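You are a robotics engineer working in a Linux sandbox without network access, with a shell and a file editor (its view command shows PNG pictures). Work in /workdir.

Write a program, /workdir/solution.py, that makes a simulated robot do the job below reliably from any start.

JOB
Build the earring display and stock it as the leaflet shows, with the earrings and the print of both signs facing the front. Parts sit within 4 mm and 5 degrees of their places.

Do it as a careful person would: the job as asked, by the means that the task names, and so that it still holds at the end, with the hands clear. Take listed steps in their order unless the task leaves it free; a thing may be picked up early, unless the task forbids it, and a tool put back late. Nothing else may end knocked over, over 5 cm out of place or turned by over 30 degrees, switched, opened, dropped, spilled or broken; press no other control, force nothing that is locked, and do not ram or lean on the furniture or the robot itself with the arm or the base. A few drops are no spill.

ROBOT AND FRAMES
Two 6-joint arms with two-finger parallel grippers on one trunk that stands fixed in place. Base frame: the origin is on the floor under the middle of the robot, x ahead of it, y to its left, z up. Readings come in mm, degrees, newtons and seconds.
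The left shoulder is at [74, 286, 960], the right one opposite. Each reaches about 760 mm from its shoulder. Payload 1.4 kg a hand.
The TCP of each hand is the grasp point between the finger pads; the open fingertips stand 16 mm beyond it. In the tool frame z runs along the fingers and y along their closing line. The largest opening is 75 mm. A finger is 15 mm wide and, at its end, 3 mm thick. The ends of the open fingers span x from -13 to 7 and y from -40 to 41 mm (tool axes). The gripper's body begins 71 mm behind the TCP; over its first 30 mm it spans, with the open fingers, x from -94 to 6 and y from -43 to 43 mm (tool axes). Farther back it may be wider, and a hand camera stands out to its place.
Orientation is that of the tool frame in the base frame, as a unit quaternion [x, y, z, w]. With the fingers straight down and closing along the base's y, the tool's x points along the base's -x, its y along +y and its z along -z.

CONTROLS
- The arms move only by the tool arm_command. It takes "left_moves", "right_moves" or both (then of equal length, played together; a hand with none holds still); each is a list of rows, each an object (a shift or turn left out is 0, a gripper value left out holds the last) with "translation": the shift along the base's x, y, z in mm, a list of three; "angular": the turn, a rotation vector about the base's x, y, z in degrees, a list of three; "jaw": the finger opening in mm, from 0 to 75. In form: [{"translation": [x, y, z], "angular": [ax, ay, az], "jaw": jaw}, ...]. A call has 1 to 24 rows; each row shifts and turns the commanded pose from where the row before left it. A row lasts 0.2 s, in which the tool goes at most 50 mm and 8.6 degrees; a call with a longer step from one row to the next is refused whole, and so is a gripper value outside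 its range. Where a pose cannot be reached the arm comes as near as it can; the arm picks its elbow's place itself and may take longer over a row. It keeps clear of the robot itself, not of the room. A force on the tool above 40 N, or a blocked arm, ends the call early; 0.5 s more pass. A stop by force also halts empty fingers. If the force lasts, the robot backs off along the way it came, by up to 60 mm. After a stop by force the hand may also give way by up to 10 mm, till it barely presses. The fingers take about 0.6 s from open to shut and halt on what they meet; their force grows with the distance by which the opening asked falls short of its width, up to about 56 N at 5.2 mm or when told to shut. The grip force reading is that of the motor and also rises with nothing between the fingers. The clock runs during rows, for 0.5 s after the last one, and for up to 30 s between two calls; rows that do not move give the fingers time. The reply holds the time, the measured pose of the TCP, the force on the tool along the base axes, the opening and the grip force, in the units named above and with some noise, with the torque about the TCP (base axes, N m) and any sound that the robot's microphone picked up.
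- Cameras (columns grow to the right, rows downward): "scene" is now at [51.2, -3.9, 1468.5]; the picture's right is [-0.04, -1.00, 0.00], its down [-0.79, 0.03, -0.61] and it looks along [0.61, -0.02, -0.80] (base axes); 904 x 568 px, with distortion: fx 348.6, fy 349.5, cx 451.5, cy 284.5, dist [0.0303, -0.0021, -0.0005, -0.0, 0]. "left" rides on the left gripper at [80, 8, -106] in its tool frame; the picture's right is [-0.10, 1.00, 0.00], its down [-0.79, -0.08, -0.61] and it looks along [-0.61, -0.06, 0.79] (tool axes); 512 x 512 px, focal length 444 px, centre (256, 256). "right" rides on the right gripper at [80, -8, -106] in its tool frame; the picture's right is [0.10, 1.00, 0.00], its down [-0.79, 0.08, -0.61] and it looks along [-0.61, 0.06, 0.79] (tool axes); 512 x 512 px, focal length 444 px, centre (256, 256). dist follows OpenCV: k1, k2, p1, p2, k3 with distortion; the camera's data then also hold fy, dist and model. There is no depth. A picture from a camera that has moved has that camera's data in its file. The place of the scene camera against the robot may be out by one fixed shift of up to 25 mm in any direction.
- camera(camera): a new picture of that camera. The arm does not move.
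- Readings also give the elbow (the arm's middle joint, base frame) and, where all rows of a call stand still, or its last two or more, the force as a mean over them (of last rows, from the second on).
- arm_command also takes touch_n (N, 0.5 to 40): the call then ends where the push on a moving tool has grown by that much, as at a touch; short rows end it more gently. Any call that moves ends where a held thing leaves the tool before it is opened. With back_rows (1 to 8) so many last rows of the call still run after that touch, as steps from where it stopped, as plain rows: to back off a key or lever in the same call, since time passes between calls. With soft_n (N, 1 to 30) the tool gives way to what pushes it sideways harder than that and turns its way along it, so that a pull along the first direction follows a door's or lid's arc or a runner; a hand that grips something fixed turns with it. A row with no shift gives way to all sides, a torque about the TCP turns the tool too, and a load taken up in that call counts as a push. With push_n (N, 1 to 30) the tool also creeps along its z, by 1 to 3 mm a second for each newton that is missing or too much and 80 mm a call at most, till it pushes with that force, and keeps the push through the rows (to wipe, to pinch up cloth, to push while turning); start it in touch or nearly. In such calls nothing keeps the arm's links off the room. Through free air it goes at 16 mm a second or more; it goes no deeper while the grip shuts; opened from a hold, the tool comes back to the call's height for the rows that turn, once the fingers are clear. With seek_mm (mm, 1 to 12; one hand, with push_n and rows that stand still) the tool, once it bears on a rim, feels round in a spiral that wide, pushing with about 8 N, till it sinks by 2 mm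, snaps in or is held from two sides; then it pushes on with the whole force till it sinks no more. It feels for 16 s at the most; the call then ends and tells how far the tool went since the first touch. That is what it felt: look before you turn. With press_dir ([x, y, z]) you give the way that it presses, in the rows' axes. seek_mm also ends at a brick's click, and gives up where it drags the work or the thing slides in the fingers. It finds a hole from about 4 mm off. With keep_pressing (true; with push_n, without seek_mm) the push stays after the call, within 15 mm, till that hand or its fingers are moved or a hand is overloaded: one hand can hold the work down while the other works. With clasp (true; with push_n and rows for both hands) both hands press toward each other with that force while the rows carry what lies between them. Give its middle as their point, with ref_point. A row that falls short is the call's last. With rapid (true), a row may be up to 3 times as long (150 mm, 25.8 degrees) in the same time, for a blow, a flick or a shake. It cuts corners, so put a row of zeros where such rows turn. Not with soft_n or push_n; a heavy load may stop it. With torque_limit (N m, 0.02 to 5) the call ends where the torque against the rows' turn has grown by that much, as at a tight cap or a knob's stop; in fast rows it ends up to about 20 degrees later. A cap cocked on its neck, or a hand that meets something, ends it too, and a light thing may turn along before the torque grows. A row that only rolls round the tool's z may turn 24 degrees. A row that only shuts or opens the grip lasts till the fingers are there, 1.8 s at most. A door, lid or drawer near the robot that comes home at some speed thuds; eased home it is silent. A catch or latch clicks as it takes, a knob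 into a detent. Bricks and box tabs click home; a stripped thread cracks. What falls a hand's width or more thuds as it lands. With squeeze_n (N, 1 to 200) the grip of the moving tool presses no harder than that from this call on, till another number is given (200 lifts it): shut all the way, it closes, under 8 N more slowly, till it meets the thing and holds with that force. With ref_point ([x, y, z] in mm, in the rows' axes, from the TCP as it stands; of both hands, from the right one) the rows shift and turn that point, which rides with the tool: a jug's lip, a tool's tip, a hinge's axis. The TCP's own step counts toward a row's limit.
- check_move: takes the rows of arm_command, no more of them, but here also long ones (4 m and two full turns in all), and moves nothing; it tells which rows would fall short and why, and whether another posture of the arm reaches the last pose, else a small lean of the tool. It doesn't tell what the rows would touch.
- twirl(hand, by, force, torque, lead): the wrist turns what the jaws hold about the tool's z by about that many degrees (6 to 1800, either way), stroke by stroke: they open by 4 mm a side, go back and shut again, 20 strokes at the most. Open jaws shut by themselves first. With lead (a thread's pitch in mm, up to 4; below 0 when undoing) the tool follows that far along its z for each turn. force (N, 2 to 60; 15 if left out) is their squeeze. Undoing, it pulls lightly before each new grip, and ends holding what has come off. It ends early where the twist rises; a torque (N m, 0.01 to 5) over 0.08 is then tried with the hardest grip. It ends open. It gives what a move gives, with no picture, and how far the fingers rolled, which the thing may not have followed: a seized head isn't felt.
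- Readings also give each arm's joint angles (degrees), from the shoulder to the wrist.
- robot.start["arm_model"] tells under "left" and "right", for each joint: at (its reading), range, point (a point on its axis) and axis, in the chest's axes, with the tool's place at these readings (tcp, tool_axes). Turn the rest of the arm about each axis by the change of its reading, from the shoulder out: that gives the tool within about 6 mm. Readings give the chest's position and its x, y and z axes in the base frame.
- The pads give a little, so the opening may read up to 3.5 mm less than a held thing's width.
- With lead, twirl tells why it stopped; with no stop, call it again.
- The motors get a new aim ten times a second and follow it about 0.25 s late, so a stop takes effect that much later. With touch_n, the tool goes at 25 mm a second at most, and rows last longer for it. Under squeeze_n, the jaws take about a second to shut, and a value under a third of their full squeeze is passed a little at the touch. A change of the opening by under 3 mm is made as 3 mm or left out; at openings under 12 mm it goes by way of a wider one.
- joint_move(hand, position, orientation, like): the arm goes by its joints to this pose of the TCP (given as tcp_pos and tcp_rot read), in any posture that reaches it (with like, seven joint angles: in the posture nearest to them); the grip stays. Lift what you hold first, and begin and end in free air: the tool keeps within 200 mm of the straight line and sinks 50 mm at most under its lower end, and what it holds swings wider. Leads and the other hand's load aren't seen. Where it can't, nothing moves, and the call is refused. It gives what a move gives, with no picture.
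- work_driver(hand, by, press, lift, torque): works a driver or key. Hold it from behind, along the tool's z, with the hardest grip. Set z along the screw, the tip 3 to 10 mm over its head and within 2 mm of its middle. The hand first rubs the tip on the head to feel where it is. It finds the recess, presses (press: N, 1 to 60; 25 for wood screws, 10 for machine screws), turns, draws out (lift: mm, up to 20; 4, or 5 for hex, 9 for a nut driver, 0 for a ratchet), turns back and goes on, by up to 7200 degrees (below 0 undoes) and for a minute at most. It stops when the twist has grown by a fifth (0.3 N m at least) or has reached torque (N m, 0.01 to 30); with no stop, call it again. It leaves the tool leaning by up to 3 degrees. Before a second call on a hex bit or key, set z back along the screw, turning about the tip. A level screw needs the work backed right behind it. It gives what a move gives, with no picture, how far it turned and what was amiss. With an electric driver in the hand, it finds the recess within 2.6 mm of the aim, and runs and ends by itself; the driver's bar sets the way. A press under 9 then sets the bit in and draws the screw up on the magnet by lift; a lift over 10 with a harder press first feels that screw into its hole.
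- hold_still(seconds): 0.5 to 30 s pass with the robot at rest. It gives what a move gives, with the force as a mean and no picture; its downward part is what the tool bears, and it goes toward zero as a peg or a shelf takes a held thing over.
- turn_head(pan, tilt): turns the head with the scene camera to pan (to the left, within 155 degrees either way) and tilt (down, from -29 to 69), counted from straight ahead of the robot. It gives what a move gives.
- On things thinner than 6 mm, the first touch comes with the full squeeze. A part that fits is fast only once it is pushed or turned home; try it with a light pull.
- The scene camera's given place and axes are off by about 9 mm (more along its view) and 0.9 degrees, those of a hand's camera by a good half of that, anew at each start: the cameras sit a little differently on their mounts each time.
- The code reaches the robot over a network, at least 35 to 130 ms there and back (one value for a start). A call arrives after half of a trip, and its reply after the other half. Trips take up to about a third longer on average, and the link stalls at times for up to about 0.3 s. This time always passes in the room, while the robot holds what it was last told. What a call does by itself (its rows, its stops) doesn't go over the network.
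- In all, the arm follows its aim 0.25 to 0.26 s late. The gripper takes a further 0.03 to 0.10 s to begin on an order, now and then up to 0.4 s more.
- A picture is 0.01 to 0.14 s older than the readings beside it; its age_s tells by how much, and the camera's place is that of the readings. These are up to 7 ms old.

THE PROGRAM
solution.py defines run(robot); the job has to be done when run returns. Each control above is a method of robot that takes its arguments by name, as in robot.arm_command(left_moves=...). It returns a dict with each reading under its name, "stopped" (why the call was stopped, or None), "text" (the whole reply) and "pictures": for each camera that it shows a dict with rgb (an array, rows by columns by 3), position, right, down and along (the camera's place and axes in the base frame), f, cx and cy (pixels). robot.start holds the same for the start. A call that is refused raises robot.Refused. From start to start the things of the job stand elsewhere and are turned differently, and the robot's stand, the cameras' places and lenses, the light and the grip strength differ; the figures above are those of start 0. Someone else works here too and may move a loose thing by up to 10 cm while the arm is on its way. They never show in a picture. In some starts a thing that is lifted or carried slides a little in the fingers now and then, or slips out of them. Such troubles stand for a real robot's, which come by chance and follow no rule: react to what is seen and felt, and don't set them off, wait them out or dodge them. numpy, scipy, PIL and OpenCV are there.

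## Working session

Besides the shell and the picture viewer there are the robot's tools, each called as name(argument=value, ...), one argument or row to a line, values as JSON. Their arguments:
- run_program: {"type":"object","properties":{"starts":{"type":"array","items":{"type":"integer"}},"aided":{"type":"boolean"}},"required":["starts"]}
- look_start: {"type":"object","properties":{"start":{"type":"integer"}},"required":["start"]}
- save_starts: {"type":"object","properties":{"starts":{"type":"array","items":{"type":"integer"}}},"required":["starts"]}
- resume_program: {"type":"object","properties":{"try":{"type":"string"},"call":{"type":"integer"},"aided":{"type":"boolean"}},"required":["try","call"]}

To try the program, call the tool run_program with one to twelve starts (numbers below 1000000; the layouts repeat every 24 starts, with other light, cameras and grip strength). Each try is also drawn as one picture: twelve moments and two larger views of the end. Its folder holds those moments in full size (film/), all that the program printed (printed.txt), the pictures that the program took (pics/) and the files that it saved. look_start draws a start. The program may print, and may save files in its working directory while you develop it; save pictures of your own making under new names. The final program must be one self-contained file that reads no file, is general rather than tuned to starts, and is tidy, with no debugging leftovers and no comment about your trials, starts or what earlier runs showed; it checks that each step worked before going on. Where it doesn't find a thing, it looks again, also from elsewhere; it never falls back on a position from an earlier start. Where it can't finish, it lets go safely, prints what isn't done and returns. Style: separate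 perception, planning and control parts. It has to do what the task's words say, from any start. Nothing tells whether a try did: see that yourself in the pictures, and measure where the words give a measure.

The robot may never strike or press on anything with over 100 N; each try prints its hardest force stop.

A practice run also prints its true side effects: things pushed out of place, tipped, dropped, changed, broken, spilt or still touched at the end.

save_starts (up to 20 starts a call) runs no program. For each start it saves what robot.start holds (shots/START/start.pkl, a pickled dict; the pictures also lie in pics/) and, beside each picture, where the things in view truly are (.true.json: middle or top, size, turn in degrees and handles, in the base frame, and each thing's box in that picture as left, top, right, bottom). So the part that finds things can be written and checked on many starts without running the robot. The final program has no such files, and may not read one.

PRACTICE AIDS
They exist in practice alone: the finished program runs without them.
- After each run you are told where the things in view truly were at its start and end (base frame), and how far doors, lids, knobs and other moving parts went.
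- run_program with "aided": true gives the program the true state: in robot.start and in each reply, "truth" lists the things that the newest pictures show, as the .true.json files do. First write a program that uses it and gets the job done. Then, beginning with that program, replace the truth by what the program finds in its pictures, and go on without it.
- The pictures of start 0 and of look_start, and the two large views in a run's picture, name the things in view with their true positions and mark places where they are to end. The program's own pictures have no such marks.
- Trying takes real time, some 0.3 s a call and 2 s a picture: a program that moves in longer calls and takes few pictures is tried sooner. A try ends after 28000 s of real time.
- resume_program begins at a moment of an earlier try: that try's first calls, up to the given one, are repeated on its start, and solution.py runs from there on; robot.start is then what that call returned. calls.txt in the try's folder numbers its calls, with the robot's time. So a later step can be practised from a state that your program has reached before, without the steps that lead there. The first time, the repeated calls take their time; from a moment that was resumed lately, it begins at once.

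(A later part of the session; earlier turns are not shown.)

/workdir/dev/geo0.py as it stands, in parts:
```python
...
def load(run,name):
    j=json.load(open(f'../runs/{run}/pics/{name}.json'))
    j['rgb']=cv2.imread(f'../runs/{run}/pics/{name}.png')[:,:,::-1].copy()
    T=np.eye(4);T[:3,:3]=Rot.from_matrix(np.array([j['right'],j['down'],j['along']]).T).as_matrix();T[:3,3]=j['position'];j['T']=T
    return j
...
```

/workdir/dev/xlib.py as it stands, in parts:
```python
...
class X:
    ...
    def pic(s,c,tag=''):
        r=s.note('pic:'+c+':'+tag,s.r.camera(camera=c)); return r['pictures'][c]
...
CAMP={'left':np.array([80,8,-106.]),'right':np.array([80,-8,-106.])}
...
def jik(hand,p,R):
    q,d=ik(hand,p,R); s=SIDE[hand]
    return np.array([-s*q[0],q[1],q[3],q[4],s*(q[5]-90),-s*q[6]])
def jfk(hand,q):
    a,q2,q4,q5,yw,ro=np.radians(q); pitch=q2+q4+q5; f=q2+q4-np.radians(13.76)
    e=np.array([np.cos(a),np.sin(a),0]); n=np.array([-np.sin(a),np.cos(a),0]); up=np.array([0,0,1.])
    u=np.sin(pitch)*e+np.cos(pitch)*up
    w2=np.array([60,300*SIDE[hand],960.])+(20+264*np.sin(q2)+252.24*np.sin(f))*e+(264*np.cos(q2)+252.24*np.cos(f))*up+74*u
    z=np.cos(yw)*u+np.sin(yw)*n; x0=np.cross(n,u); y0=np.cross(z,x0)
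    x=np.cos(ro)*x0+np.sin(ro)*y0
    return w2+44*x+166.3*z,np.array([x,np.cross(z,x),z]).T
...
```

```bash
mkdir -p /workdir/dev/src && cd /workdir/dev && cat > v0.py <<'EOF'
import numpy as np, cv2, json, pickle
from scipy.spatial.transform import Rotation as Rot
np.set_printoptions(precision=2,suppress=True,linewidth=200)
def pose(p=(0,0,0),R=None):
    T=np.eye(4); T[:3,3]=p
    if R is not None: T[:3,:3]=R
    return T
def turn(ax,deg): return Rot.from_euler(ax,deg,degrees=True).as_matrix()
def inv(T): return pose(-T[:3,:3].T@T[:3,3],T[:3,:3].T)
def step(d): return pose(d[:3],Rot.from_rotvec(d[3:],degrees=True).as_matrix())
def gap(A,B):
    D=inv(A)@B; return np.r_[D[:3,3],Rot.from_matrix(D[:3,:3]).as_rotvec(degrees=True)]
def carry(T,P): return P@T[:3,:3].T+T[:3,3]
EX,EY,EZ=np.eye(3)
class Shape:
    def __init__(s): s.boxes=[]; s.edges=[]
    def box(s,lo,hi,edges=True,foot=False):
        lo,hi=np.array(lo,float),np.array(hi,float); s.boxes.append((lo,hi))
        if not edges: return s
        for k in range(3):
            i,j=(k+1)%3,(k+2)%3
            for a in (0,1):
                for b in (0,1):
                    p=lo.copy(); p[i]=(lo,hi)[a][i]; p[j]=(lo,hi)[b][j]; q=p.copy(); q[k]=hi[k]
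                    na,nb=np.eye(3)[i]*(2*a-1),np.eye(3)[j]*(2*b-1)
                    if not foot and min(na[2],nb[2])<0: continue
                    s.edges.append((p,q,na,nb,0))
        return s
    def hole(s,cx,cy,w,d,z):
        for n,t,a,b in ((EX,EY,w,d),(EY,EX,d,w)):
            for sg in (-1,1):
                c=np.array([cx,cy,z])+sg*n*a/2; s.edges.append((c-t*b/2,c+t*b/2,EZ,-sg*n,1))
        return s
    def plate(s,outline,half):
        for (y0,z0),(y1,z1) in zip(outline,outline[1:]+outline[:1]):
            n=np.array([0,z0-z1,y1-y0],float); n/=np.linalg.norm(n)
            for sg in (-1,1): s.edges.append((np.array([sg*half,y0,z0]),np.array([sg*half,y1,z1]),n,sg*EX,0))
        k=len(outline)
        for i in range(k):
            a,b,c=[np.array([0,*outline[(i+j)%k]],float) for j in (-1,0,1)]
            u,v=(b-a)/np.linalg.norm(b-a),(c-b)/np.linalg.norm(c-b)
            if np.cross(u,v)[0]<0: s.edges.append((b-half*EX,b+half*EX,np.cross(EX,u),np.cross(EX,v),0))
        return s
    def done(s,counts=None,pitch=3.):
        rows=[];cs=[]
        for k,(p,q,na,nb,kind) in enumerate(s.edges):
            L=np.linalg.norm(q-p); n=max(1,int(round(L/pitch-.5))) if counts is None else counts[k]; cs.append(n)
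            if nb[2]>na[2]: na,nb=nb,na
            for t in (np.arange(n)+1)/(n+1): rows.append(np.r_[p+(q-p)*t,(q-p)/L,na,nb,kind,k,L])
        r=np.array(rows); s.counts=cs
        s.pts,s.tan,s.na,s.nb,s.rim,s.edge,s.len=r[:,:3],r[:,3:6],r[:,6:9],r[:,9:12],r[:,12]>0,r[:,13].astype(int),r[:,14]
        s.lo,s.hi=np.array([b[0] for b in s.boxes]),np.array([b[1] for b in s.boxes])
        return s
    def hides(s,eye,P):
        d=P-eye; d=np.where(np.abs(d)<1e-9,1e-9,d)[:,None]
        a,b=(s.lo-eye)/d,(s.hi-eye)/d
        t0,t1=np.minimum(a,b).max(2),np.maximum(a,b).min(2)
        return ((t0<t1)&(t0<1)&(t1>0)).any(1)
G=dict(bx=85,bw=7,by=16,bl=146,py=-82,pw=3,pl=52, mx=85,mw=7,ml=17,cx=37.5,cw=2.8,cl=57,
       h1=31,h2=73,h3=115,y2=-30,y3=12,y4=54,t1=-52,t2=-10,t3=32,tw=15,th=12,ny=63,nw=6,nz=200,rw=128,rd=164,kt=2,ht=5,pt=2)
def shapes(g,old=None):
    S={}
    S['base']=Shape().box((-115,-100,0),(115,100,20)).hole(-g['bx'],g['by'],g['bw'],g['bl'],20).hole(g['bx'],g['by'],g['bw'],g['bl'],20).hole(0,g['py'],g['pl'],g['pw'],20)
    s=Shape().box((-100,-18,0),(100,18,12))
    for k in (-1,1): s.hole(k*g['mx'],0,g['mw'],g['ml'],12).hole(k*g['cx'],0,g['cl'],g['cw'],12)
    S['shelf']=s
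    s=Shape(); ys=[-72,g['y2'],g['y3'],g['y4']]; o=[(-72,0)]
    for i in range(3):
        h=g['h%d'%(i+1)]; a,b=g['t%d'%(i+1)]-g['tw']/2,g['t%d'%(i+1)]+g['tw']/2
        o+=[(ys[i],h),(a,h),(a,h+g['th']),(b,h+g['th']),(b,h),(ys[i+1],h)]
        s.box((-3,ys[i],0),(3,72,h),False).box((-3,a,h),(3,b,h+g['th']),False)
    a,b=g['ny']-g['nw']/2,g['ny']+g['nw']/2
    o+=[(ys[3],215),(a,215),(a,g['nz']),(b,g['nz']),(b,215),(72,215),(72,0)]
    s.box((-3,ys[3],0),(3,72,g['nz']),False).box((-3,ys[3],0),(3,a,215),False).box((-3,b,0),(3,72,215),False)
    S['side']=s.plate(o,3)
    S['srest']=Shape().box((-g['rw']/2,-g['rd']/2,0),(g['rw']/2,g['rd']/2,14))
    S['crest']=Shape().box((-130,-125,0),(130,125,18))
    S['card']=Shape().box((-27.5,-g['kt']/2,0),(27.5,g['kt']/2,60),foot=True)
    S['header']=Shape().box((-110,-g['ht']/2,0),(110,g['ht']/2,44),foot=True)
    S['price']=Shape().box((-25,-g['pt']/2,0),(25,g['pt']/2,42),foot=True)
    return {k:v.done(None if old is None else old[k].counts) for k,v in S.items()}
class Pic:
    def __init__(s,p):
        s.rgb=p['rgb']; s.img=cv2.GaussianBlur(p['rgb'].astype(np.float32),(0,0),.6); s.f=p['f']; s.c=np.array([p['cx'],p['cy']])-.5
        s.T=pose(p['position'],Rot.from_matrix(np.array([p['right'],p['down'],p['along']]).T).as_matrix())
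    def proj(s,P): return P[...,:2]/P[...,2:]*s.f+s.c
def samples(pic,C,bodies,mask):
    """visible samples: body index, sample index"""
    out=[]; eye=C[:3,3]
    for bi,(sh,T) in enumerate(bodies):
        e=carry(inv(T),eye); v=e-sh.pts; v/=np.linalg.norm(v,axis=1)[:,None]
        fa,fb=(v*sh.na).sum(1),(v*sh.nb).sum(1)
        Pc=carry(inv(C)@T,sh.pts); uv=pic.proj(Pc)
        ok=(np.maximum(fa,fb)>.03)&(Pc[:,2]>20)&(uv.min(1)>4)&(uv.max(1)<507)&~((fa>0)&(fb>0)&(sh.na[:,2]<.5))&(np.abs((v*sh.tan).sum(1))<.97)
        i=np.flatnonzero(ok); i=i[~mask[uv[i,1].astype(int),uv[i,0].astype(int)]]
        W=carry(T,sh.pts[i]+.2*(sh.na[i]+sh.nb[i]))
        for s2,T2 in bodies:
            k=~s2.hides(carry(inv(T2),eye),carry(inv(T2),W)); i=i[k]; W=W[k]
        out.append((i,(fa[i]>0)&((fb[i]>0)|sh.rim[i])))
    return out
def peaks(pic,uv,n,sign,reach,K=4):
    t=np.arange(-reach-1,reach+1.01,.5); tan=np.c_[-n[:,1],n[:,0]]
    prof=0
    for a in (-1.5,0,1.5):
        m=(uv[:,None]+n[:,None]*t[None,:,None]+tan[:,None]*a).astype(np.float32)
        prof=prof+cv2.remap(pic.img,m,None,cv2.INTER_LINEAR,borderMode=cv2.BORDER_REPLICATE)/3
    d=prof[:,2:]-prof[:,:-2]; mid=prof[:,1:-1]; lum=mid.mean(2); dl=d.mean(2)
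    dc=d-mid*(dl/(lum+1))[...,None]
    g=np.sqrt(dl**2+2*(dc**2).sum(2))
    top=(g[:,1:-1]>=g[:,2:])&(g[:,1:-1]>g[:,:-2])&(dl[:,1:-1]*sign[:,None]>=0)
    rel=(g/(lum+40))[:,1:-1]; w=np.where(top,rel**2/(rel**2+.05**2),0)
    pos=t[2:-2]+.25*(g[:,2:]-g[:,:-2])/np.maximum(2*g[:,1:-1]-g[:,2:]-g[:,:-2],1e-6)*top
    k=np.argsort(-w,1)[:,:K]
    return np.take_along_axis(pos,k,1),np.take_along_axis(w,k,1)
def measure(pic,C,bodies,mask,reach):
    vis=samples(pic,C,bodies,mask); out=[]
    for (sh,T),(i,pol) in zip(bodies,vis):
        if not len(i): out.append(None); continue
        M=inv(C)@T; uv=pic.proj(carry(M,sh.pts[i])); t=pic.proj(carry(M,sh.pts[i]+sh.tan[i]))-uv
        n=np.c_[-t[:,1],t[:,0]]/np.linalg.norm(t,axis=1)[:,None]
        s=np.sign(((pic.proj(carry(M,sh.pts[i]-sh.nb[i]))-uv)*n).sum(1))*pol*(sh.na[i,2]>.5)
        pos,w=peaks(pic,uv,n,s,reach)
        out.append(dict(i=i,uv=uv,n=n,pos=pos,w=w,Pc=carry(M,sh.pts[i])))
    return out
def camjac(pic,Pc,n):
    a=np.c_[n/Pc[:,2:]*pic.f,-(n*Pc[:,:2]).sum(1)/Pc[:,2]**2*pic.f]
    return -np.c_[a,np.cross(Pc,a)*np.pi/180]
def draw(pic,C,bodies,mask,k=2,flip=True):
    im=cv2.resize(pic.rgb,None,fx=k,fy=k,interpolation=cv2.INTER_CUBIC)
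    for m in measure(pic,C,bodies,mask,3):
        if m is None: continue
        good=((np.abs(m['pos'])<1)*m['w']).max(1)>.3
        for u,g in zip(m['uv'],good): cv2.circle(im,tuple(((u+.5)*k-.5).round().astype(int)),1,(0,255,0) if g else (255,0,0),-1)
    return im[::-1,::-1].copy() if flip else im
EOF
cat > m0.py <<'EOF'
from v0 import *
import glob
ims=[]
for st in (19,4,15,10,21,43):
    L=pickle.load(open(f'../runs/006_start{st}/log.pkl','rb')); row=[]
    for h in ('right','left'):
        A=np.array([r['pictures'][h]['rgb'] for n,r,c in L if n=='pic:%s:'%h]).astype(np.float32)
        row.append(np.percentile(A,70,axis=0)[::-1,::-1][::2,::2])
    ims.append(np.vstack(row))
cv2.imwrite('/tmp/a.png',np.hstack(ims)[:,:,::-1])
L=pickle.load(open(f'../runs/006_start4/log.pkl','rb'))
cv2.imwrite('/tmp/b.png',np.vstack([np.hstack([r['pictures'][h]['rgb'][::-1,::-1] for n,r,c in L if n=='pic:%s:jaw'%h]) for h in ('right','left')])[:,:,::-1])
print([(r['right_opening'],r['left_opening'],r['right_gripper_force'],r['left_gripper_force']) for n,r,c in L if n.endswith('jaw')])
EOF
python3 m0.py
```

```text
[ WARN:0@1.434] global loadsave.cpp:1063 imwrite_ Unsupported depth image for selected encoder is fallbacked to CV_8U.
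Traceback (most recent call last):
  File "/workdir/dev/m0.py", line 13, in <module>
    print([(r['right_opening'],r['left_opening'],r['right_gripper_force'],r['left_gripper_force']) for n,r,c in L if n.endswith('jaw')])
            ~^^^^^^^^^^^^^^^^^
KeyError: 'right_opening'
```

View /tmp/a.png

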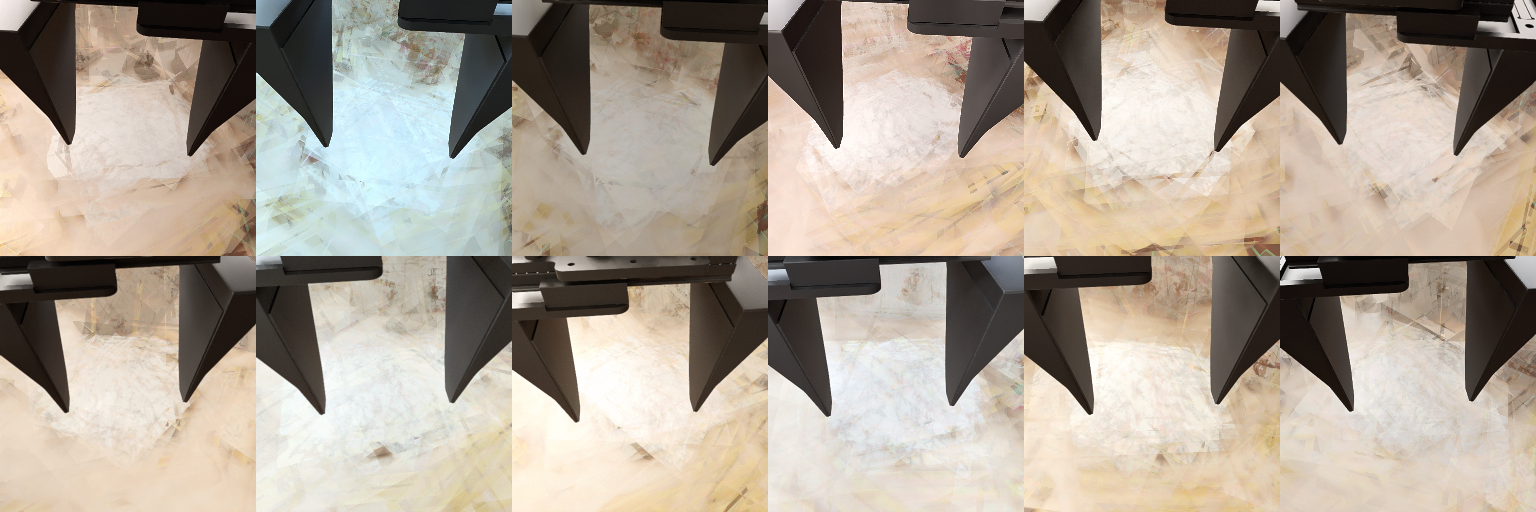

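View /tmp/b.png

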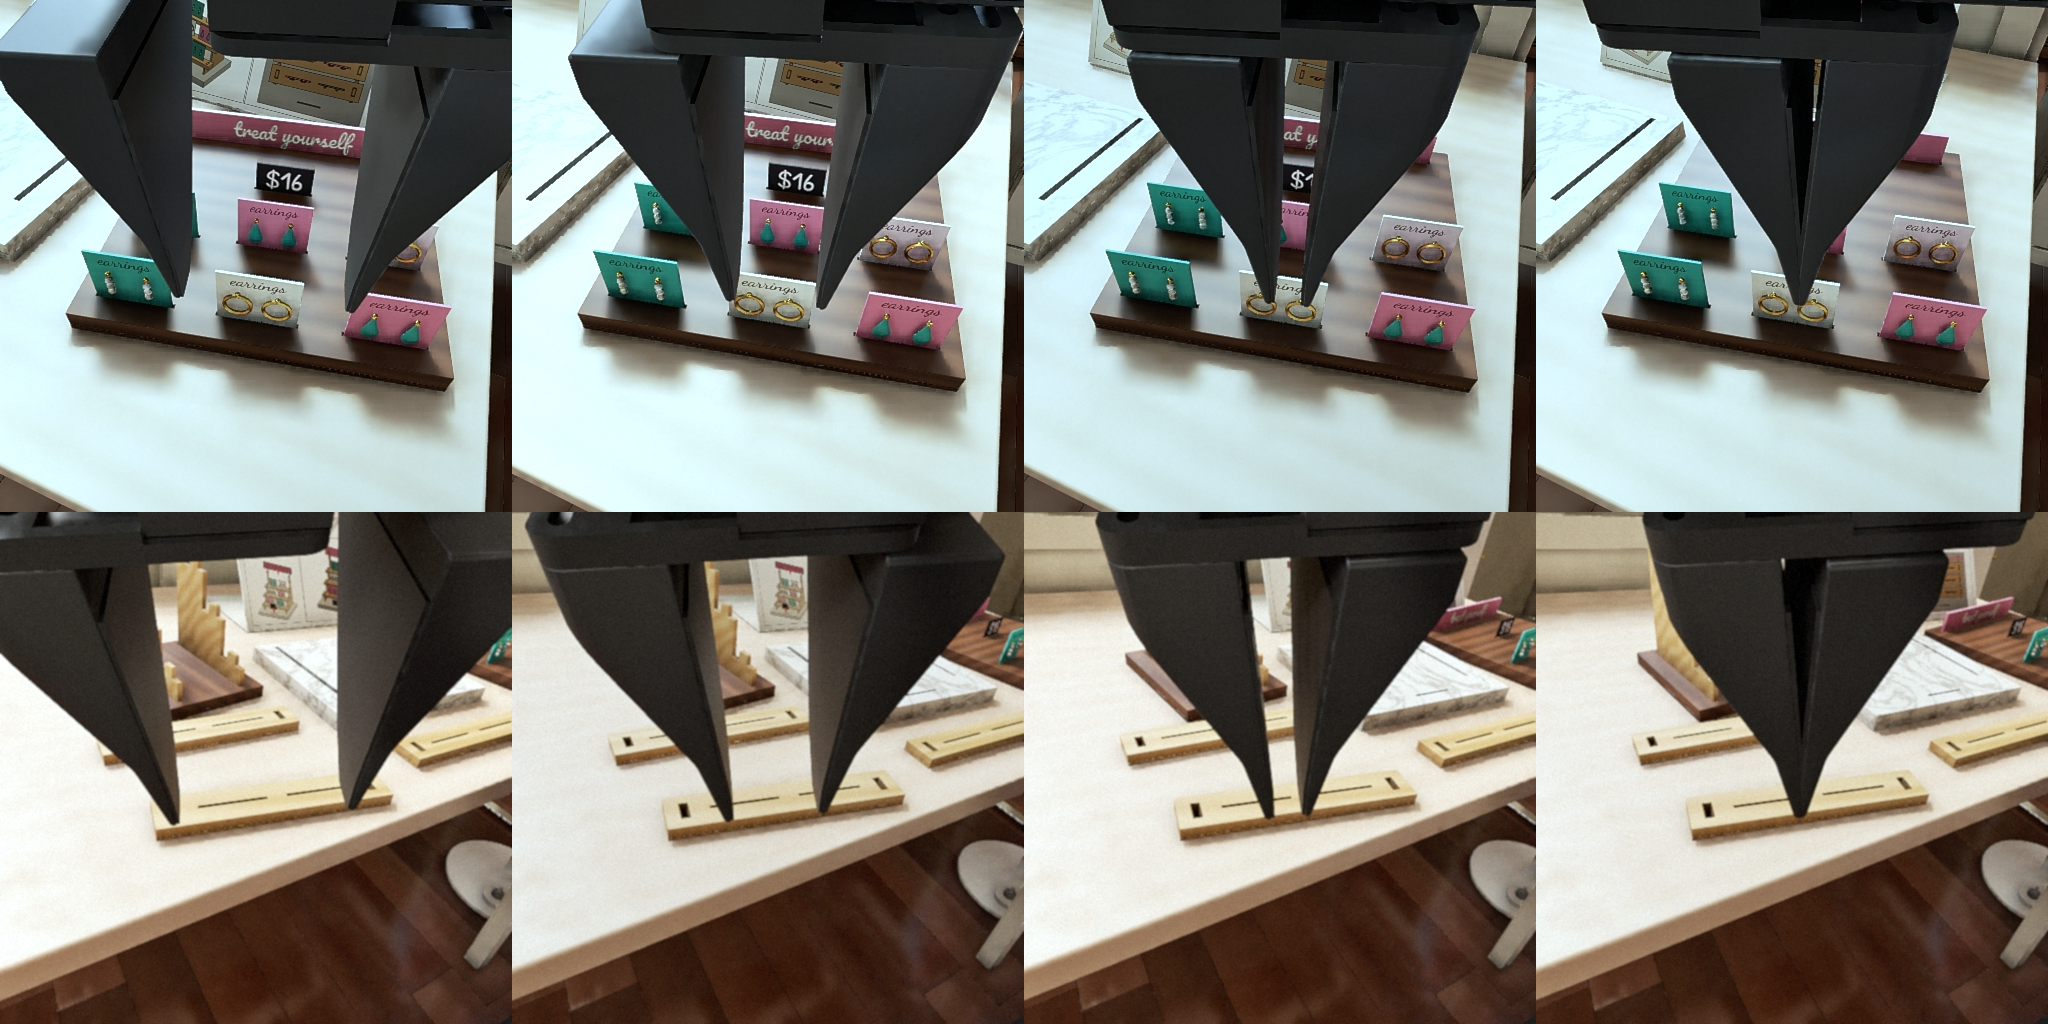

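```bash
cd /workdir/dev && cat > m1.py <<'EOF'
from v0 import *
import time,sys
NAME={'display base':'base','stepped side':'side','display shelf':'shelf','header sign':'header','price sign':'price','card rest':'crest','slotted rest':'srest'}
def things(L):
    out=[]
    for n,r,c in L:
        T=r.get('truth',[]); T=T['things'] if isinstance(T,dict) else T
        for t in T:
            k='card' if 'earring' in t['name'] else NAME.get(t['name'])
            if k and not any(k==a and np.hypot(*(b[:2]-t['centre'][:2]))<10 for a,b in out): out.append((k,np.array([*t['centre'][:2],t['foot_top_z'][0],t['yaw']])))
    return out
def P4(b): return pose(b[:3],turn('z',b[3]))
rng=np.random.default_rng(0)
def cat(ms,k): return np.concatenate([m[k] for m in ms if m is not None])
def score(D,pos,w,s): return (w*np.exp(-.5*((D[...,None]-pos)/s)**2)).max(-1).sum(-1)
def fitcam(pic,C,bodies,mask,sig,reach):
    C0=C
    for it,(r,sc) in enumerate(((reach,1),(8,.25),(4,.06))):
        ms=measure(pic,C,bodies,mask,r)
        J=camjac(pic,cat(ms,'Pc'),cat(ms,'n')); pos,w=cat(ms,'pos'),cat(ms,'w')
        k=rng.permutation(len(J))[:350]; Jk=J[k]
        cov=np.linalg.inv(np.diag(1/(sig*sc)**2)); mu=np.zeros(6)
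        for e in range(12):
            X=rng.multivariate_normal(mu,cov,600 if e==0 else 250); X[0]=mu
            s=max(.7,.3*np.sqrt(np.mean((Jk@cov*Jk).sum(1))))
            b=X[np.argsort(-score((X@Jk.T).astype(np.float32),pos[k].astype(np.float32),w[k],np.float32(s)))[:25]]
            mu=b.mean(0); cov=.8*np.cov(b.T)+.2*cov
        for s in (1.5,1,.7,.7):
            d=pos-(J@mu)[:,None]; ww=w*np.exp(-.5*(d/s)**2); j=ww.argmax(1); ww=ww.max(1); d=d[np.arange(len(d)),j]
            H=J.T*ww@J; mu=mu+np.linalg.solve(H+np.diag(1/sig**2),J.T@(ww*d)-(mu+gap(C0,C))/sig**2)
        C=C@step(mu)
    return C,ww.mean(),len(ww)
if __name__=='__main__':
    S=shapes(G); out={}
    for st in (19,4,15,10,21,43):
        L=pickle.load(open(f'../runs/006_start{st}/log.pkl','rb')); th=things(L); bodies=[(S[k],P4(b)) for k,b in th]; recs=[]; ims=[]
        for h in ('right','left'):
            A=np.array([r['pictures'][h]['rgb'] for n,r,c in L if n=='pic:%s:'%h]).astype(np.float32).mean(3)
            a=np.percentile(A,60,axis=0); mask=cv2.dilate((a<.5*np.percentile(a,70)).astype(np.uint8),np.ones((9,9)))>0; mask[450:]=True
            last=None; guess=np.zeros(6)
            for n,r,c in L:
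                if h+'_tcp_pos' in r: last=r
                if n!='pic:%s:'%h: continue
                pic=Pic(r['pictures'][h]); best=None
                for tr in range(4):
                    c0=pic.T@step(rng.normal(0,1,6)*[3,3,3,1.5,1.5,1.5]*(tr>0)+guess*(tr%2==0))
                    f=fitcam(pic,c0,bodies,mask,np.array([5,5,5,1.5,1.5,1.5]),24)
                    if best is None or f[1]>best[1]: best=f
                    if best[1]>.55: break
                C,q,N=best; guess=gap(pic.T,C) if q>.45 else guess
                print(st,h,gap(pic.T,C),'%.2f'%q,N)
                recs.append(dict(h=h,C=C,q=q,p=r['pictures'][h],mask=mask,read={k:v for k,v in last.items() if k.startswith(h)},cmd=c[h]))
                ims.append(draw(pic,C,bodies,mask,1))
        out[st]=(th,recs)
        ims+=[ims[0]*0]*(-len(ims)%6)
        cv2.imwrite(f'/tmp/fit{st}.png',np.vstack([np.hstack(ims[i:i+6]) for i in range(0,len(ims),6)])[:,:,::-1])
    pickle.dump(out,open('cal1.pkl','wb'))
EOF
time python3 m1.py > /tmp/m1.txt; head -50 /tmp/m1.txt
```

```text
19 right [-4.83 -1.21 -2.06  0.06  1.13 -3.18] 0.67 652
19 right [-3.2  -2.07 -2.27  0.06  1.16 -3.22] 0.68 659
19 right [-2.75  0.34 -0.96  0.67  1.54 -2.94] 0.72 723
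19 right [-4.87 -0.3   0.49  0.38  1.88 -2.89] 0.75 596
19 right [-9.15 -0.57 -0.17  0.51  1.78 -2.68] 0.69 537
19 right [-5.93 -2.17 -1.17  0.32  1.44 -2.73] 0.64 679
19 right [-5.69 -0.98 -1.02 -0.11  1.18 -3.03] 0.69 667
19 right [-3.71 -2.44 -1.31 -0.07  1.07 -3.25] 0.65 659
19 right [-6.75 -5.17 -2.55 -0.54  1.76 -2.74] 0.61 687
19 right [-4.71 -4.7  -0.51 -0.49  1.68 -2.95] 0.68 554
19 right [-4.75 -1.71 -0.9   0.27  1.09 -2.83] 0.74 470
19 right [-5.87 -2.65  0.57 -0.23  1.25 -2.87] 0.73 564
19 left [-3.08  4.12 -6.03  0.86  0.87 -2.28] 0.64 762
19 left [-4.85  2.63 -5.59  0.91  1.25 -2.01] 0.60 541
19 left [-4.54 -3.97 -4.25 -0.89  0.39 -2.71] 0.55 759
19 left [-6.73 -6.56 -2.17 -0.91  1.04 -3.18] 0.56 558
19 left [-6.49 -2.59 -3.46  0.08  1.02 -3.14] 0.62 685
19 left [-2.1  -1.91 -5.5  -0.73  0.32 -2.43] 0.57 743
19 left [-4.36  2.79 -4.73  0.74  1.04 -2.59] 0.61 731
19 left [-7.55 -5.2  -3.04 -1.14  0.78 -2.75] 0.55 794
19 left [-6.34  1.13 -7.78 -0.52  0.52 -2.9 ] 0.66 637
19 left [-5.1   5.36 -6.14  1.    0.94 -2.6 ] 0.63 747
19 left [-7.73  1.   -6.29  1.36  1.69 -2.18] 0.73 466
19 left [-4.71 -1.33 -4.67 -1.35  0.66 -2.61] 0.59 1038
19 left [-7.36 -7.05 -4.07 -2.28  1.83 -2.18] 0.55 1021
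4 right [ 2.73  5.45  3.63 -1.94  0.43 -4.42] 0.63 837
4 right [ -4.67 -11.4   -1.18  -2.43   4.87  -1.98] 0.61 691
4 right [  0.9  -10.72   0.98  -3.21   4.    -3.61] 0.63 1201
4 right [ 2.67 -8.76 -0.73 -3.    3.84 -2.33] 0.56 851
4 right [ 6.28 -3.8   4.91 -3.19  1.69 -4.54] 0.64 755
4 right [ 6.06 -1.71  4.21 -3.16  1.62 -4.02] 0.65 906
4 right [-1.74  9.85  6.37  0.28  0.6  -5.63] 0.67 928
4 right [ 1.73 -2.16  6.45 -2.54  1.4  -5.4 ] 0.67 959
4 right [-1.69 -3.75  2.01 -1.57  1.16 -5.71] 0.65 654
4 right [-15.99 -10.2    9.4   -3.34   5.02  -2.36] 0.54 501
4 right [ 2.09  7.26  5.49 -2.04  0.18 -4.47] 0.70 1542
4 right [ -1.25 -13.84  -0.93  -2.66   5.05  -2.29] 0.69 771
4 left [ 0.2  -5.64  9.36 -0.99 -0.35 -2.48] 0.50 752
4 left [ 3.02 -1.43  8.29  0.24 -0.71 -2.23] 0.51 656
4 left [ 3.41 -3.13  6.88 -0.45 -0.71 -2.36] 0.50 774
4 left [ 3.57 -6.12  8.01 -1.69 -0.88 -1.79] 0.44 708
4 left [ 2.93  3.13  2.9   0.83 -0.64 -1.52] 0.55 970
4 left [-1.04 -5.62  8.36 -2.11 -0.08 -1.46] 0.48 802
4 left [ 4.22 -3.57  9.07 -0.61 -0.96 -2.43] 0.48 605
4 left [ 2.72  2.44  0.28  0.84 -1.08 -1.22] 0.52 1054
4 left [ 0.47 -5.47  8.82 -3.01  0.41 -0.61] 0.60 1228
4 left [-1.46 -4.57  7.09 -0.61 -0.46 -3.21] 0.57 936
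4 left [-5.9  -1.55  9.78 -1.66  2.26  0.47] 0.59 634
4 left [ 0.97 -3.94  7.84 -1.41 -0.81 -2.26] 0.56 1020
4 left [-3.24 -6.37  8.16 -2.56  0.81 -1.58] 0.51 939
real	1m4.215s
user	1m55.768s
sys	0m0.493s
```

```bash
cd /workdir/dev && python3 -c "
import cv2
a=cv2.imread('/tmp/fit4.png'); cv2.imwrite('/tmp/a.png',a[512:512*4,:512*4])"; awk '{print $1,$2,$(NF-1)}' /tmp/m1.txt | sort -k3 -n | head -8
```

```text
4 left 0.44
4 left 0.48
4 left 0.48
15 left 0.49
15 right 0.50
4 left 0.50
4 left 0.50
4 left 0.51
```

View /tmp/a.png

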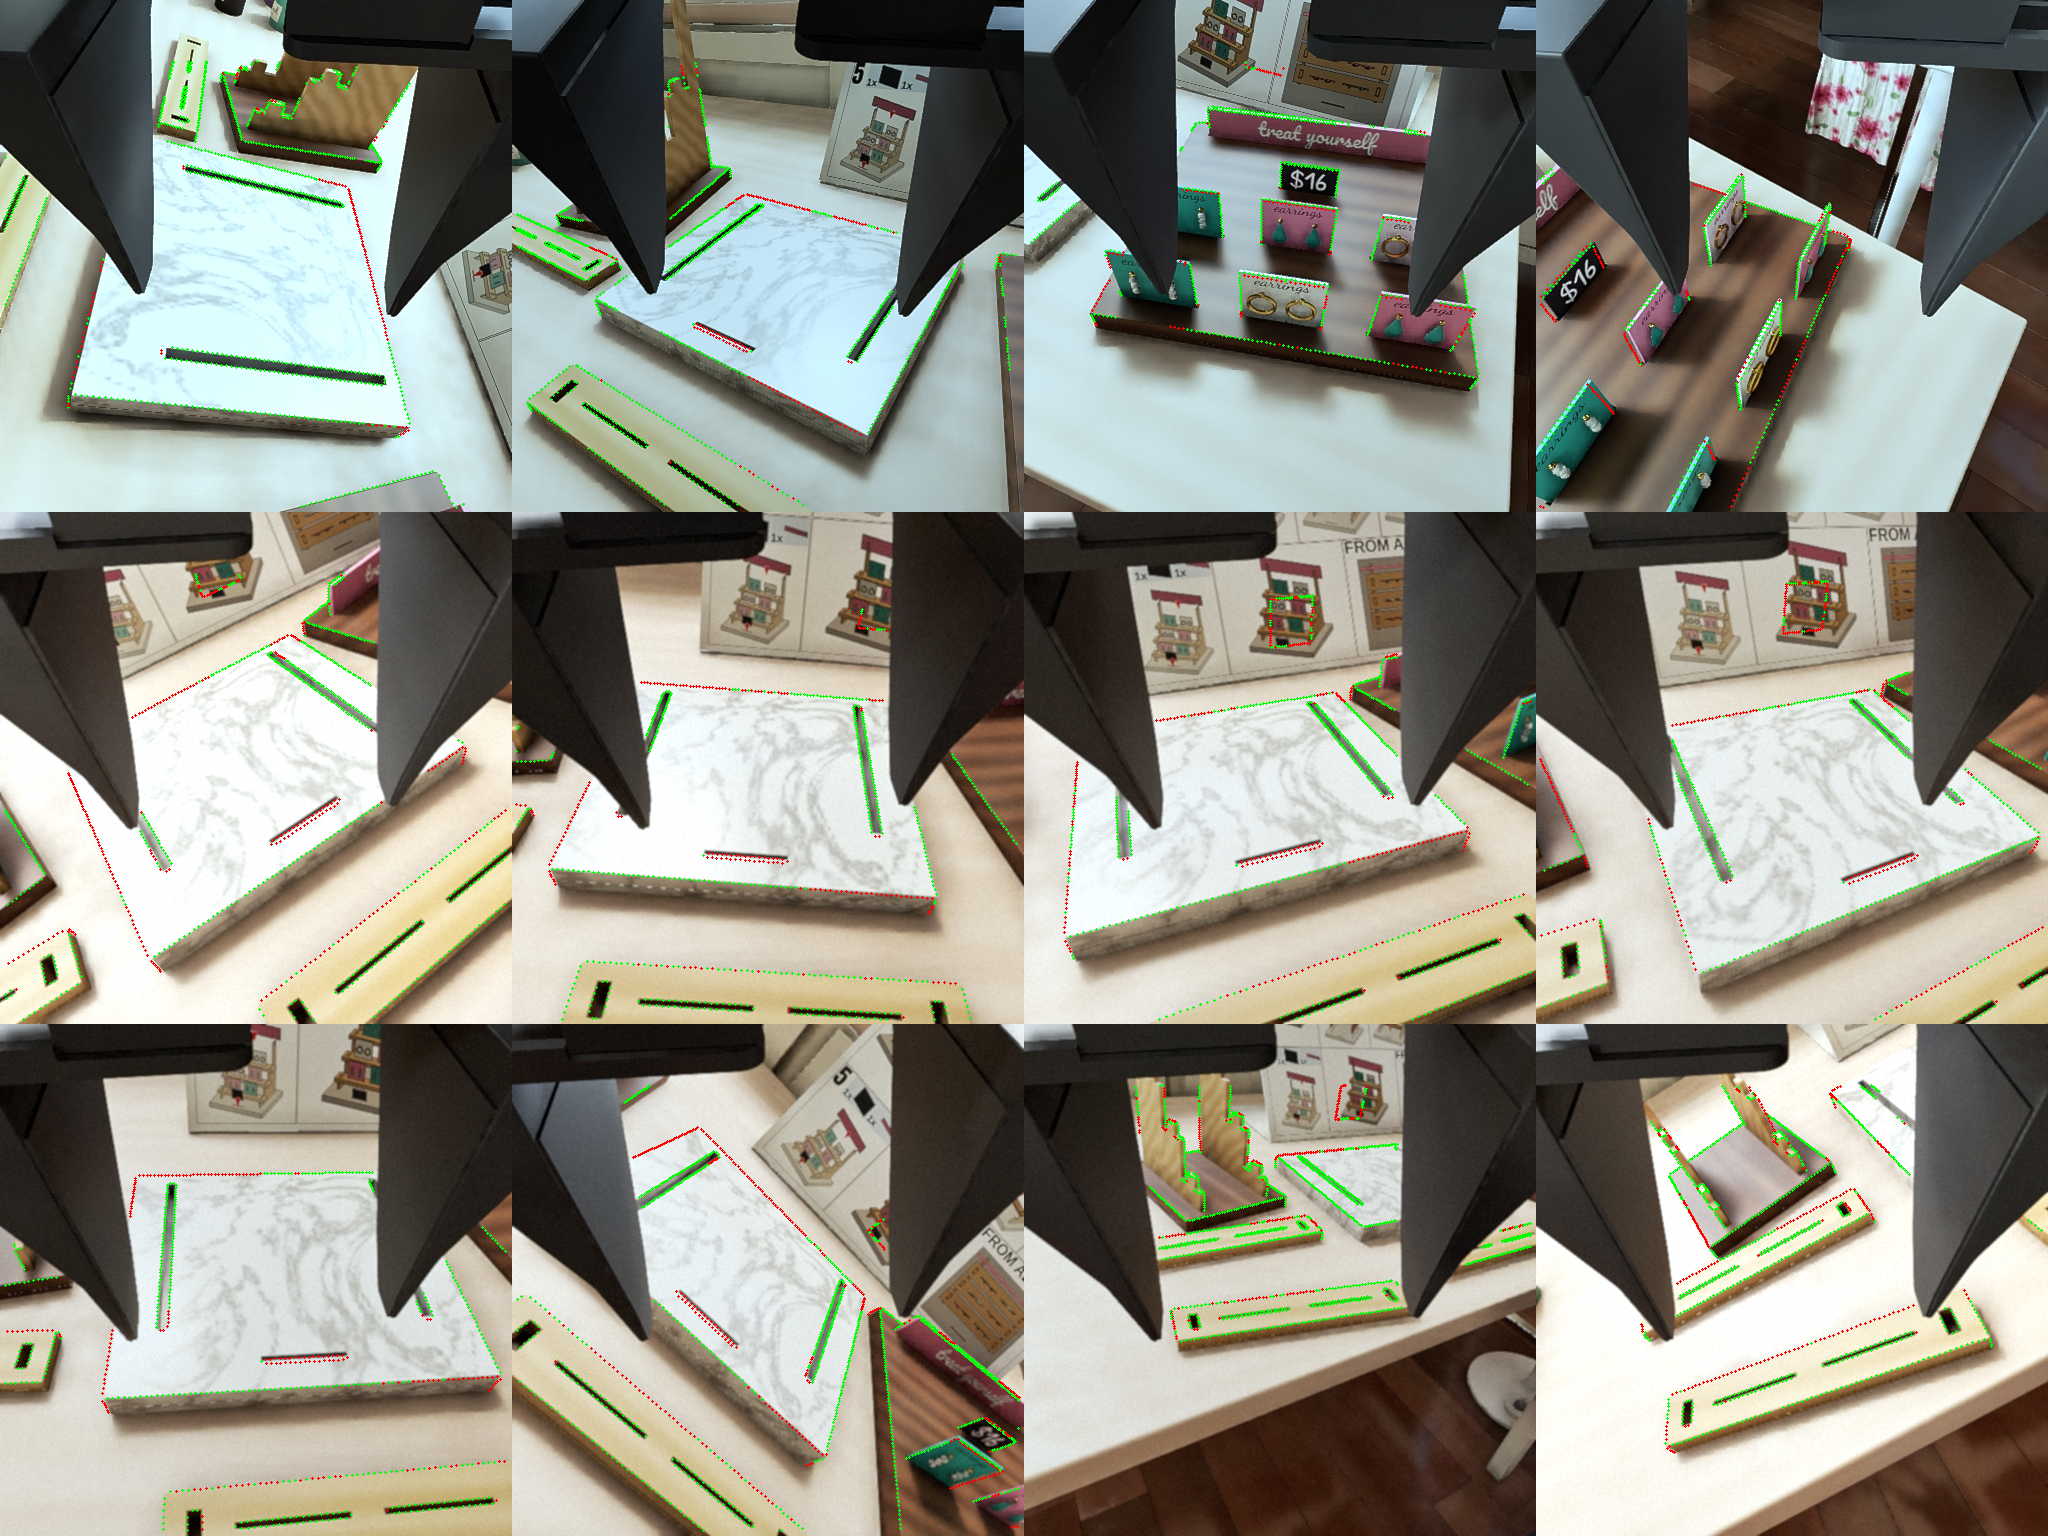

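```bash
cd /workdir/dev && cat > m2.py <<'EOF'
from v0 import *
from m1 import P4
import scipy.sparse as sp, scipy.sparse.linalg as spl
D=pickle.load(open('cal1.pkl','rb'))
G.update(py=-80,by=17); keys=list(G)
for st,(th,recs) in D.items():
    th[:]=[(k,b) for k,b in th if not(k=='card' and b[0]>650)]
    for r in recs: r['pic']=Pic(r['p'])
prior={st:[b.copy() for k,b in th] for st,(th,recs) in D.items()}
for it,sg in enumerate((2,1.5,1.2,1,.8,.8,.7,.7)):
    S=shapes(G); dS={}
    for k in keys:
        S2=shapes({**G,k:G[k]+.01},S); dS[k]={n:(S2[n].pts-S[n].pts)/.01 for n in S}
    n=len(keys)+2+sum(3*len(th)+6*len(recs) for th,recs in D.values()); H=np.zeros((n,n)); g=np.zeros(n); o=len(keys)+2; idx={}; Q=[]
    for st,(th,recs) in D.items():
        ob=o; o+=3*len(th); bodies=[(S[k],P4(b)) for k,b in th]
        for j,(k,b) in enumerate(th):
            i=ob+3*j+np.arange(3); w=1/np.array([.3,.3,.3])**2; H[i,i]+=w; g[i]+=w*(prior[st][j]-b)[[0,1,3]]
        for r in recs:
            oc=o; o+=6; r['o']=oc; pic=r['pic']
            for j,m in enumerate(measure(pic,r['C'],bodies,r['mask'],4)):
                if m is None: continue
                ww=m['w']*np.exp(-.5*(m['pos']/sg)**2); a=ww.argmax(1); ww=ww.max(1); d=m['pos'][np.arange(len(a)),a]; Q.append(ww)
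                Jc=camjac(pic,m['Pc'],m['n']); sh,T=bodies[j]; aw=-Jc[:,:3]@r['C'][:3,:3].T; al=aw@T[:3,:3]; P=sh.pts[m['i']]
                Jb=np.c_[aw[:,:2],np.cross(P,al)[:,2]*np.pi/180]
                Jg=np.array([(dS[k][th[j][0]][m['i']]*al).sum(1) for k in keys]).T
                J=np.c_[Jg,m['n'],Jb,Jc]; ii=np.r_[np.arange(len(keys)+2),ob+3*j+np.arange(3),oc+np.arange(6)]
                H[np.ix_(ii,ii)]+=J.T*ww@J; g[ii]+=J.T@(ww*d)
        idx[st]=ob
    H[len(keys),len(keys)]+=1e9;H[len(keys)+1,len(keys)+1]+=1e9
    x=np.linalg.solve(H+np.eye(n)*1e-2,g)*1.3
    for k,d in zip(keys,x): G[k]+=d
    for st,(th,recs) in D.items():
        for j,(k,b) in enumerate(th): b[[0,1,3]]+=x[idx[st]+3*j:][:3]
        for r in recs: r['C']=r['C']@step(x[r['o']:][:6])
    print('%.3f'%np.concatenate(Q).mean())
print({k:round(float(v),2) for k,v in G.items()})
for st,(th,recs) in D.items():
    for r in recs: del r['pic']
    cr=[b for k,b in th if k=='crest'][0]; sr=[b for k,b in th if k=='srest'][0]
    if st in (19,4): print([(k,carry(inv(P4(sr if k=='side' else cr)),b[:3]).round(1).tolist()) for k,b in th if k in('card','header','price','side')])
pickle.dump((D,G),open('cal2.pkl','wb'))
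EOF
time python3 m2.py
```

```text
0.801
0.811
0.801
0.790
0.770
0.771
0.757
0.758
{'bx': 85.07, 'bw': 6.45, 'by': 16.91, 'bl': 144.62, 'py': -79.93, 'pw': 2.63, 'pl': 51.9, 'mx': 85.14, 'mw': 6.86, 'ml': 16.77, 'cx': 37.07, 'cw': 2.53, 'cl': 56.85, 'h1': 31.67, 'h2': 73.59, 'h3': 115.47, 'y2': -29.18, 'y3': 13.45, 'y4': 53.17, 't1': -51.82, 't2': -9.51, 't3': 32.97, 'tw': 14.32, 'th': 12.21, 'ny': 63.27, 'nw': 6.71, 'nz': 199.14, 'rw': 129.75, 'rd': 164.49, 'kt': 2.05, 'ht': 5.54, 'pt': 0.06}
[('side', [-39.9, -0.1, 4.0]), ('side', [39.9, -0.4, 4.0]), ('card', [0.1, -35.6, 4.0]), ('card', [-87.0, -105.3, 4.0]), ('card', [87.0, -35.8, 4.0]), ('card', [87.2, -105.7, 4.0]), ('card', [-87.1, -35.1, 4.0]), ('card', [-0.2, -105.7, 4.0]), ('header', [0.3, 104.9, 4.0]), ('price', [0.5, 34.2, 4.0])]
[('side', [-39.9, -0.3, 4.0]), ('side', [40.1, -0.7, 4.0]), ('card', [-0.1, -35.2, 4.0]), ('card', [-87.1, -105.9, 4.0]), ('card', [87.4, -35.2, 4.0]), ('card', [87.4, -105.5, 4.0]), ('card', [-87.2, -35.9, 4.0]), ('card', [0.1, -105.7, 4.0]), ('header', [0.4, 106.3, 4.0]), ('price', [-0.1, 34.8, 4.0])]
real	0m26.595s
user	0m26.193s
sys	0m0.596s
```

```bash
cd /workdir/dev && python3 - <<'EOF'
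s=open('v0.py').read()
s=s.replace("    return np.take_along_axis(pos,k,1),np.take_along_axis(w,k,1)","""    con=(lum[:,4:]-lum[:,:-4])/(lum[:,4:]+lum[:,:-4]+20); con=np.pad(con,((0,0),(1,1)),'edge')
    return np.take_along_axis(pos,k,1),np.take_along_axis(w,k,1),np.take_along_axis(con,k,1)""")
s=s.replace("pos,w=peaks(","pos,w,con=peaks(").replace("pos=pos,w=w,","pos=pos,w=w,con=con,")
open('v0.py','w').write(s)
s=open('m2.py').read()
s=s.replace("D=pickle.load(open('cal1.pkl','rb'))\nG.update(py=-80,by=17); keys=list(G)","D,G=pickle.load(open('cal2.pkl','rb')); G['pt']=2; keys=[k for k in G if k not in ('pt',)]; B=np.zeros(2)")
s=s.replace("                ww=m['w']","                F=np.stack([m['con'],np.tanh(m['con']*10)],-1); m['pos']=m['pos']-F@B\n                ww=m['w']")
s=s.replace("np.c_[Jg,m['n'],","np.c_[Jg,F[np.arange(len(a)),a],").replace("    H[len(keys),len(keys)]+=1e9;H[len(keys)+1,len(keys)+1]+=1e9\n","")
s=s.replace("    for k,d in zip(keys,x): G[k]+=d","    for k,d in zip(keys,x): G[k]+=d\n    B+=x[len(keys):][:2]").replace("(2,1.5,1.2,1,.8,.8,.7,.7)","(1,1,.8,.8,.7,.7,.7,.7,.7,.7)")
s=s.replace("%np.concatenate(Q).mean())","%np.concatenate(Q).mean(),B)").replace("open('cal2.pkl','wb')","open('cal3.pkl','wb')").replace("if st in (19,4)","if 0")
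open('m3.py','w').write(s)
EOF
python3 m3.py | tail -3
cat > m4.py <<'EOF'
from v0 import *
from xlib import jik,jfk,camR,CAMP
D,G=pickle.load(open('cal3.pkl','rb'))
from scipy.optimize import least_squares
def frames(h,q):
    p,R=jfk(h,q); return pose(p,R)
def jac(h,q):
    T=frames(h,q); return np.array([gap(T,frames(h,q+d*1e-3))*1e3 for d in np.eye(6)]).T
for st,(th,recs) in D.items():
  for h in ('right','left'):
    rs=[r for r in recs if r['h']==h]
    Ts=[pose(r['read'][h+'_tcp_pos'],Rot.from_quat(r['read'][h+'_tcp_rot']).as_matrix()) for r in rs]
    qs=[jik(h,T[:3,3],T[:3,:3]) for T in Ts]
    M=inv(Ts[0])@Pic(rs[0]['p']).T
    if st==19: print(M[:3,3],Rot.from_matrix(M[:3,:3]).as_rotvec(degrees=True))
    def res(x):
        E=np.array([gap(frames(h,q+x[:6])@M@step(x[6:12]),r['C']) for q,r in zip(qs,rs)])
        return np.r_[(E/[1,1,1,.2,.2,.2]).ravel(),x[:6]/2,x[6:9]/4,x[9:]/.4]
    s=least_squares(res,np.zeros(12),loss='soft_l1'); E=s.fun[:-12].reshape(-1,6)*[1,1,1,.2,.2,.2]
    print(st,h,'dq',s.x[:6],'mount',s.x[6:],'rms',np.sqrt((E**2).mean(0)))
EOF
python3 m4.py
```

```text
0.766 [-0.31 -0.12]
0.766 [-0.31 -0.12]
{'bx': 85.12, 'bw': 6.82, 'by': 17.03, 'bl': 145.34, 'py': -80.03, 'pw': 3.04, 'pl': 52.2, 'mx': 85.18, 'mw': 7.22, 'ml': 17.12, 'cx': 37.09, 'cw': 2.85, 'cl': 57.18, 'h1': 31.67, 'h2': 73.71, 'h3': 115.66, 'y2': -29.34, 'y3': 13.12, 'y4': 53.06, 't1': -51.92, 't2': -9.7, 't3': 32.74, 'tw': 14.25, 'th': 12.16, 'ny': 63.73, 'nw': 8.06, 'nz': 199.3, 'rw': 129.96, 'rd': 164.84, 'kt': 1.89, 'ht': 5.04, 'pt': 2.0}
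[  79.36   -7.07 -106.21] [-30.63 -27.62  81.2 ]
19 right dq [ 0.44  0.02 -0.26  0.52 -0.45 -2.57] mount [ 0.77 -1.59 -0.46 -0.04 -0.38 -0.5 ] rms [2.   1.11 0.82 0.28 0.34 0.14]
[  80.5     8.35 -106.09] [-28.59 -31.38  91.87]
19 left dq [ 0.56 -0.28  1.3  -1.53 -1.53 -2.04] mount [-1.36  0.34 -7.49 -0.37  0.28  0.15] rms [1.33 2.04 1.05 0.16 0.15 0.21]
4 right dq [ 1.65 -0.9   1.22 -2.71 -2.52 -3.16] mount [ 4.98 -0.54  0.92 -0.07  0.23 -0.02] rms [4.25 3.61 1.59 0.35 0.32 0.24]
4 left dq [ 0.58 -0.73  2.   -2.71 -1.91 -0.59] mount [ 0.92 -0.07  2.34  0.    0.41  0.19] rms [1.46 2.12 1.34 0.21 0.14 0.25]
15 right dq [ 0.85 -0.8   1.54 -2.34 -1.28  0.11] mount [ 5.45  4.1   3.88 -0.38  0.01 -0.08] rms [2.34 2.13 1.15 0.26 0.23 0.29]
15 left dq [-0.18  0.75 -0.8   1.79  1.2   1.44] mount [-1.51  6.17 -2.9  -0.31  0.1   0.2 ] rms [0.99 0.74 0.71 0.16 0.16 0.16]
10 right dq [-0.54  0.96 -1.2   2.83 -0.45  1.97] mount [ 1.79  0.76  5.61 -0.29 -0.17 -0.1 ] rms [1.83 0.83 0.79 0.15 0.13 0.19]
10 left dq [-0.42 -0.05  0.49 -0.28  1.58 -1.23] mount [-2.62  1.54  0.22 -0.46 -0.16 -0.11] rms [0.5  0.66 0.61 0.14 0.22 0.14]
21 right dq [-0.21 -0.15  0.69 -0.59  0.57 -1.56] mount [ 3.55 -4.21 -1.13 -0.02 -0.16 -0.31] rms [1.06 1.   0.63 0.23 0.25 0.26]
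21 left dq [-0.19 -0.19  0.78 -0.76  0.69 -1.99] mount [ 2.33 -0.88  2.9  -0.52 -0.2  -0.35] rms [0.84 1.19 0.75 0.08 0.14 0.2 ]
43 right dq [ 0.3   0.08  0.14 -0.   -0.49 -2.94] mount [-4.65 -0.06 -8.87  0.19 -0.47 -0.29] rms [0.88 1.24 0.87 0.27 0.27 0.19]
43 left dq [ 0.5  -0.68  1.49 -1.52 -1.39 -1.79] mount [ 3.25 -0.84 -4.7   0.45 -0.07 -0.22] rms [1.34 1.84 1.27 0.21 0.2  0.19]
```

```bash
cd /workdir/dev && cat > f0.py <<'EOF'
from v0 import *
L=pickle.load(open(f'../runs/006_start4/log.pkl','rb'))
last={}
for n,r,c in L:
    last.update(r)
    if n.endswith('jaw'): print(n,last['right_opening'],last['left_opening'],last['right_gripper_force'],last['left_gripper_force'])
for st in (19,4,15):
  L=pickle.load(open(f'../runs/006_start{st}/log.pkl','rb')); last={}
  for h in ('right','left'):
    Ms=[]
    for n,r,c in L:
        last.update(r)
        if n=='pic:%s:'%h:
            T=pose(last[h+'_tcp_pos'],Rot.from_quat(last[h+'_tcp_rot']).as_matrix()); M=inv(T)@Pic(r['pictures'][h]).T; Ms.append(np.r_[M[:3,3],Rot.from_matrix(M[:3,:3]).as_rotvec(degrees=True)])
    print(st,h,np.mean(Ms,0),np.std(Ms,0))
L=pickle.load(open(f'../runs/006_start10/log.pkl','rb'))
ims=[r['pictures']['left']['rgb'][::-1,::-1] for n,r,c in L if n=='pic:left:jaw']
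f=lambda a:(255*(cv2.resize(a,None,fx=2.5,fy=2.5,interpolation=cv2.INTER_CUBIC)/255.)**.6).astype(np.uint8)
cv2.imwrite('/tmp/a.png',np.hstack([f(ims[0][:330,20:480]),f(ims[2][:330,90:440])])[:,:,::-1])
EOF
python3 f0.py
```

```text
pic:right:jaw 50.2 74.9 0.0 0.2
pic:right:jaw 25.1 74.9 0.2 0.0
pic:right:jaw 8.0 74.9 0.1 0.1
pic:right:jaw 0.0 74.9 39.6 0.0
pic:left:jaw 74.9 50.2 0.1 0.1
pic:left:jaw 74.9 25.1 0.1 0.0
pic:left:jaw 74.9 8.0 0.0 0.1
pic:left:jaw 74.9 0.0 0.1 39.0
19 right [  79.34   -7.36 -106.27  -30.64  -27.72   81.07] [0.41 0.23 0.11 0.05 0.08 0.05]
19 left [  80.18    7.7  -106.09  -28.53  -31.32   91.77] [0.22 0.41 0.24 0.08 0.04 0.06]
4 right [  79.58   -8.21 -106.31  -30.54  -27.7    80.99] [0.3  0.25 0.25 0.06 0.08 0.05]
4 left [  79.08    7.95 -105.96  -28.41  -31.34   91.66] [0.27 0.24 0.14 0.05 0.05 0.03]
15 right [  80.12   -7.9  -106.51  -30.52  -27.73   81.17] [0.32 0.57 0.15 0.05 0.06 0.05]
15 left [  79.26    7.26 -105.87  -28.35  -31.36   91.84] [0.35 0.18 0.21 0.05 0.07 0.04]
```

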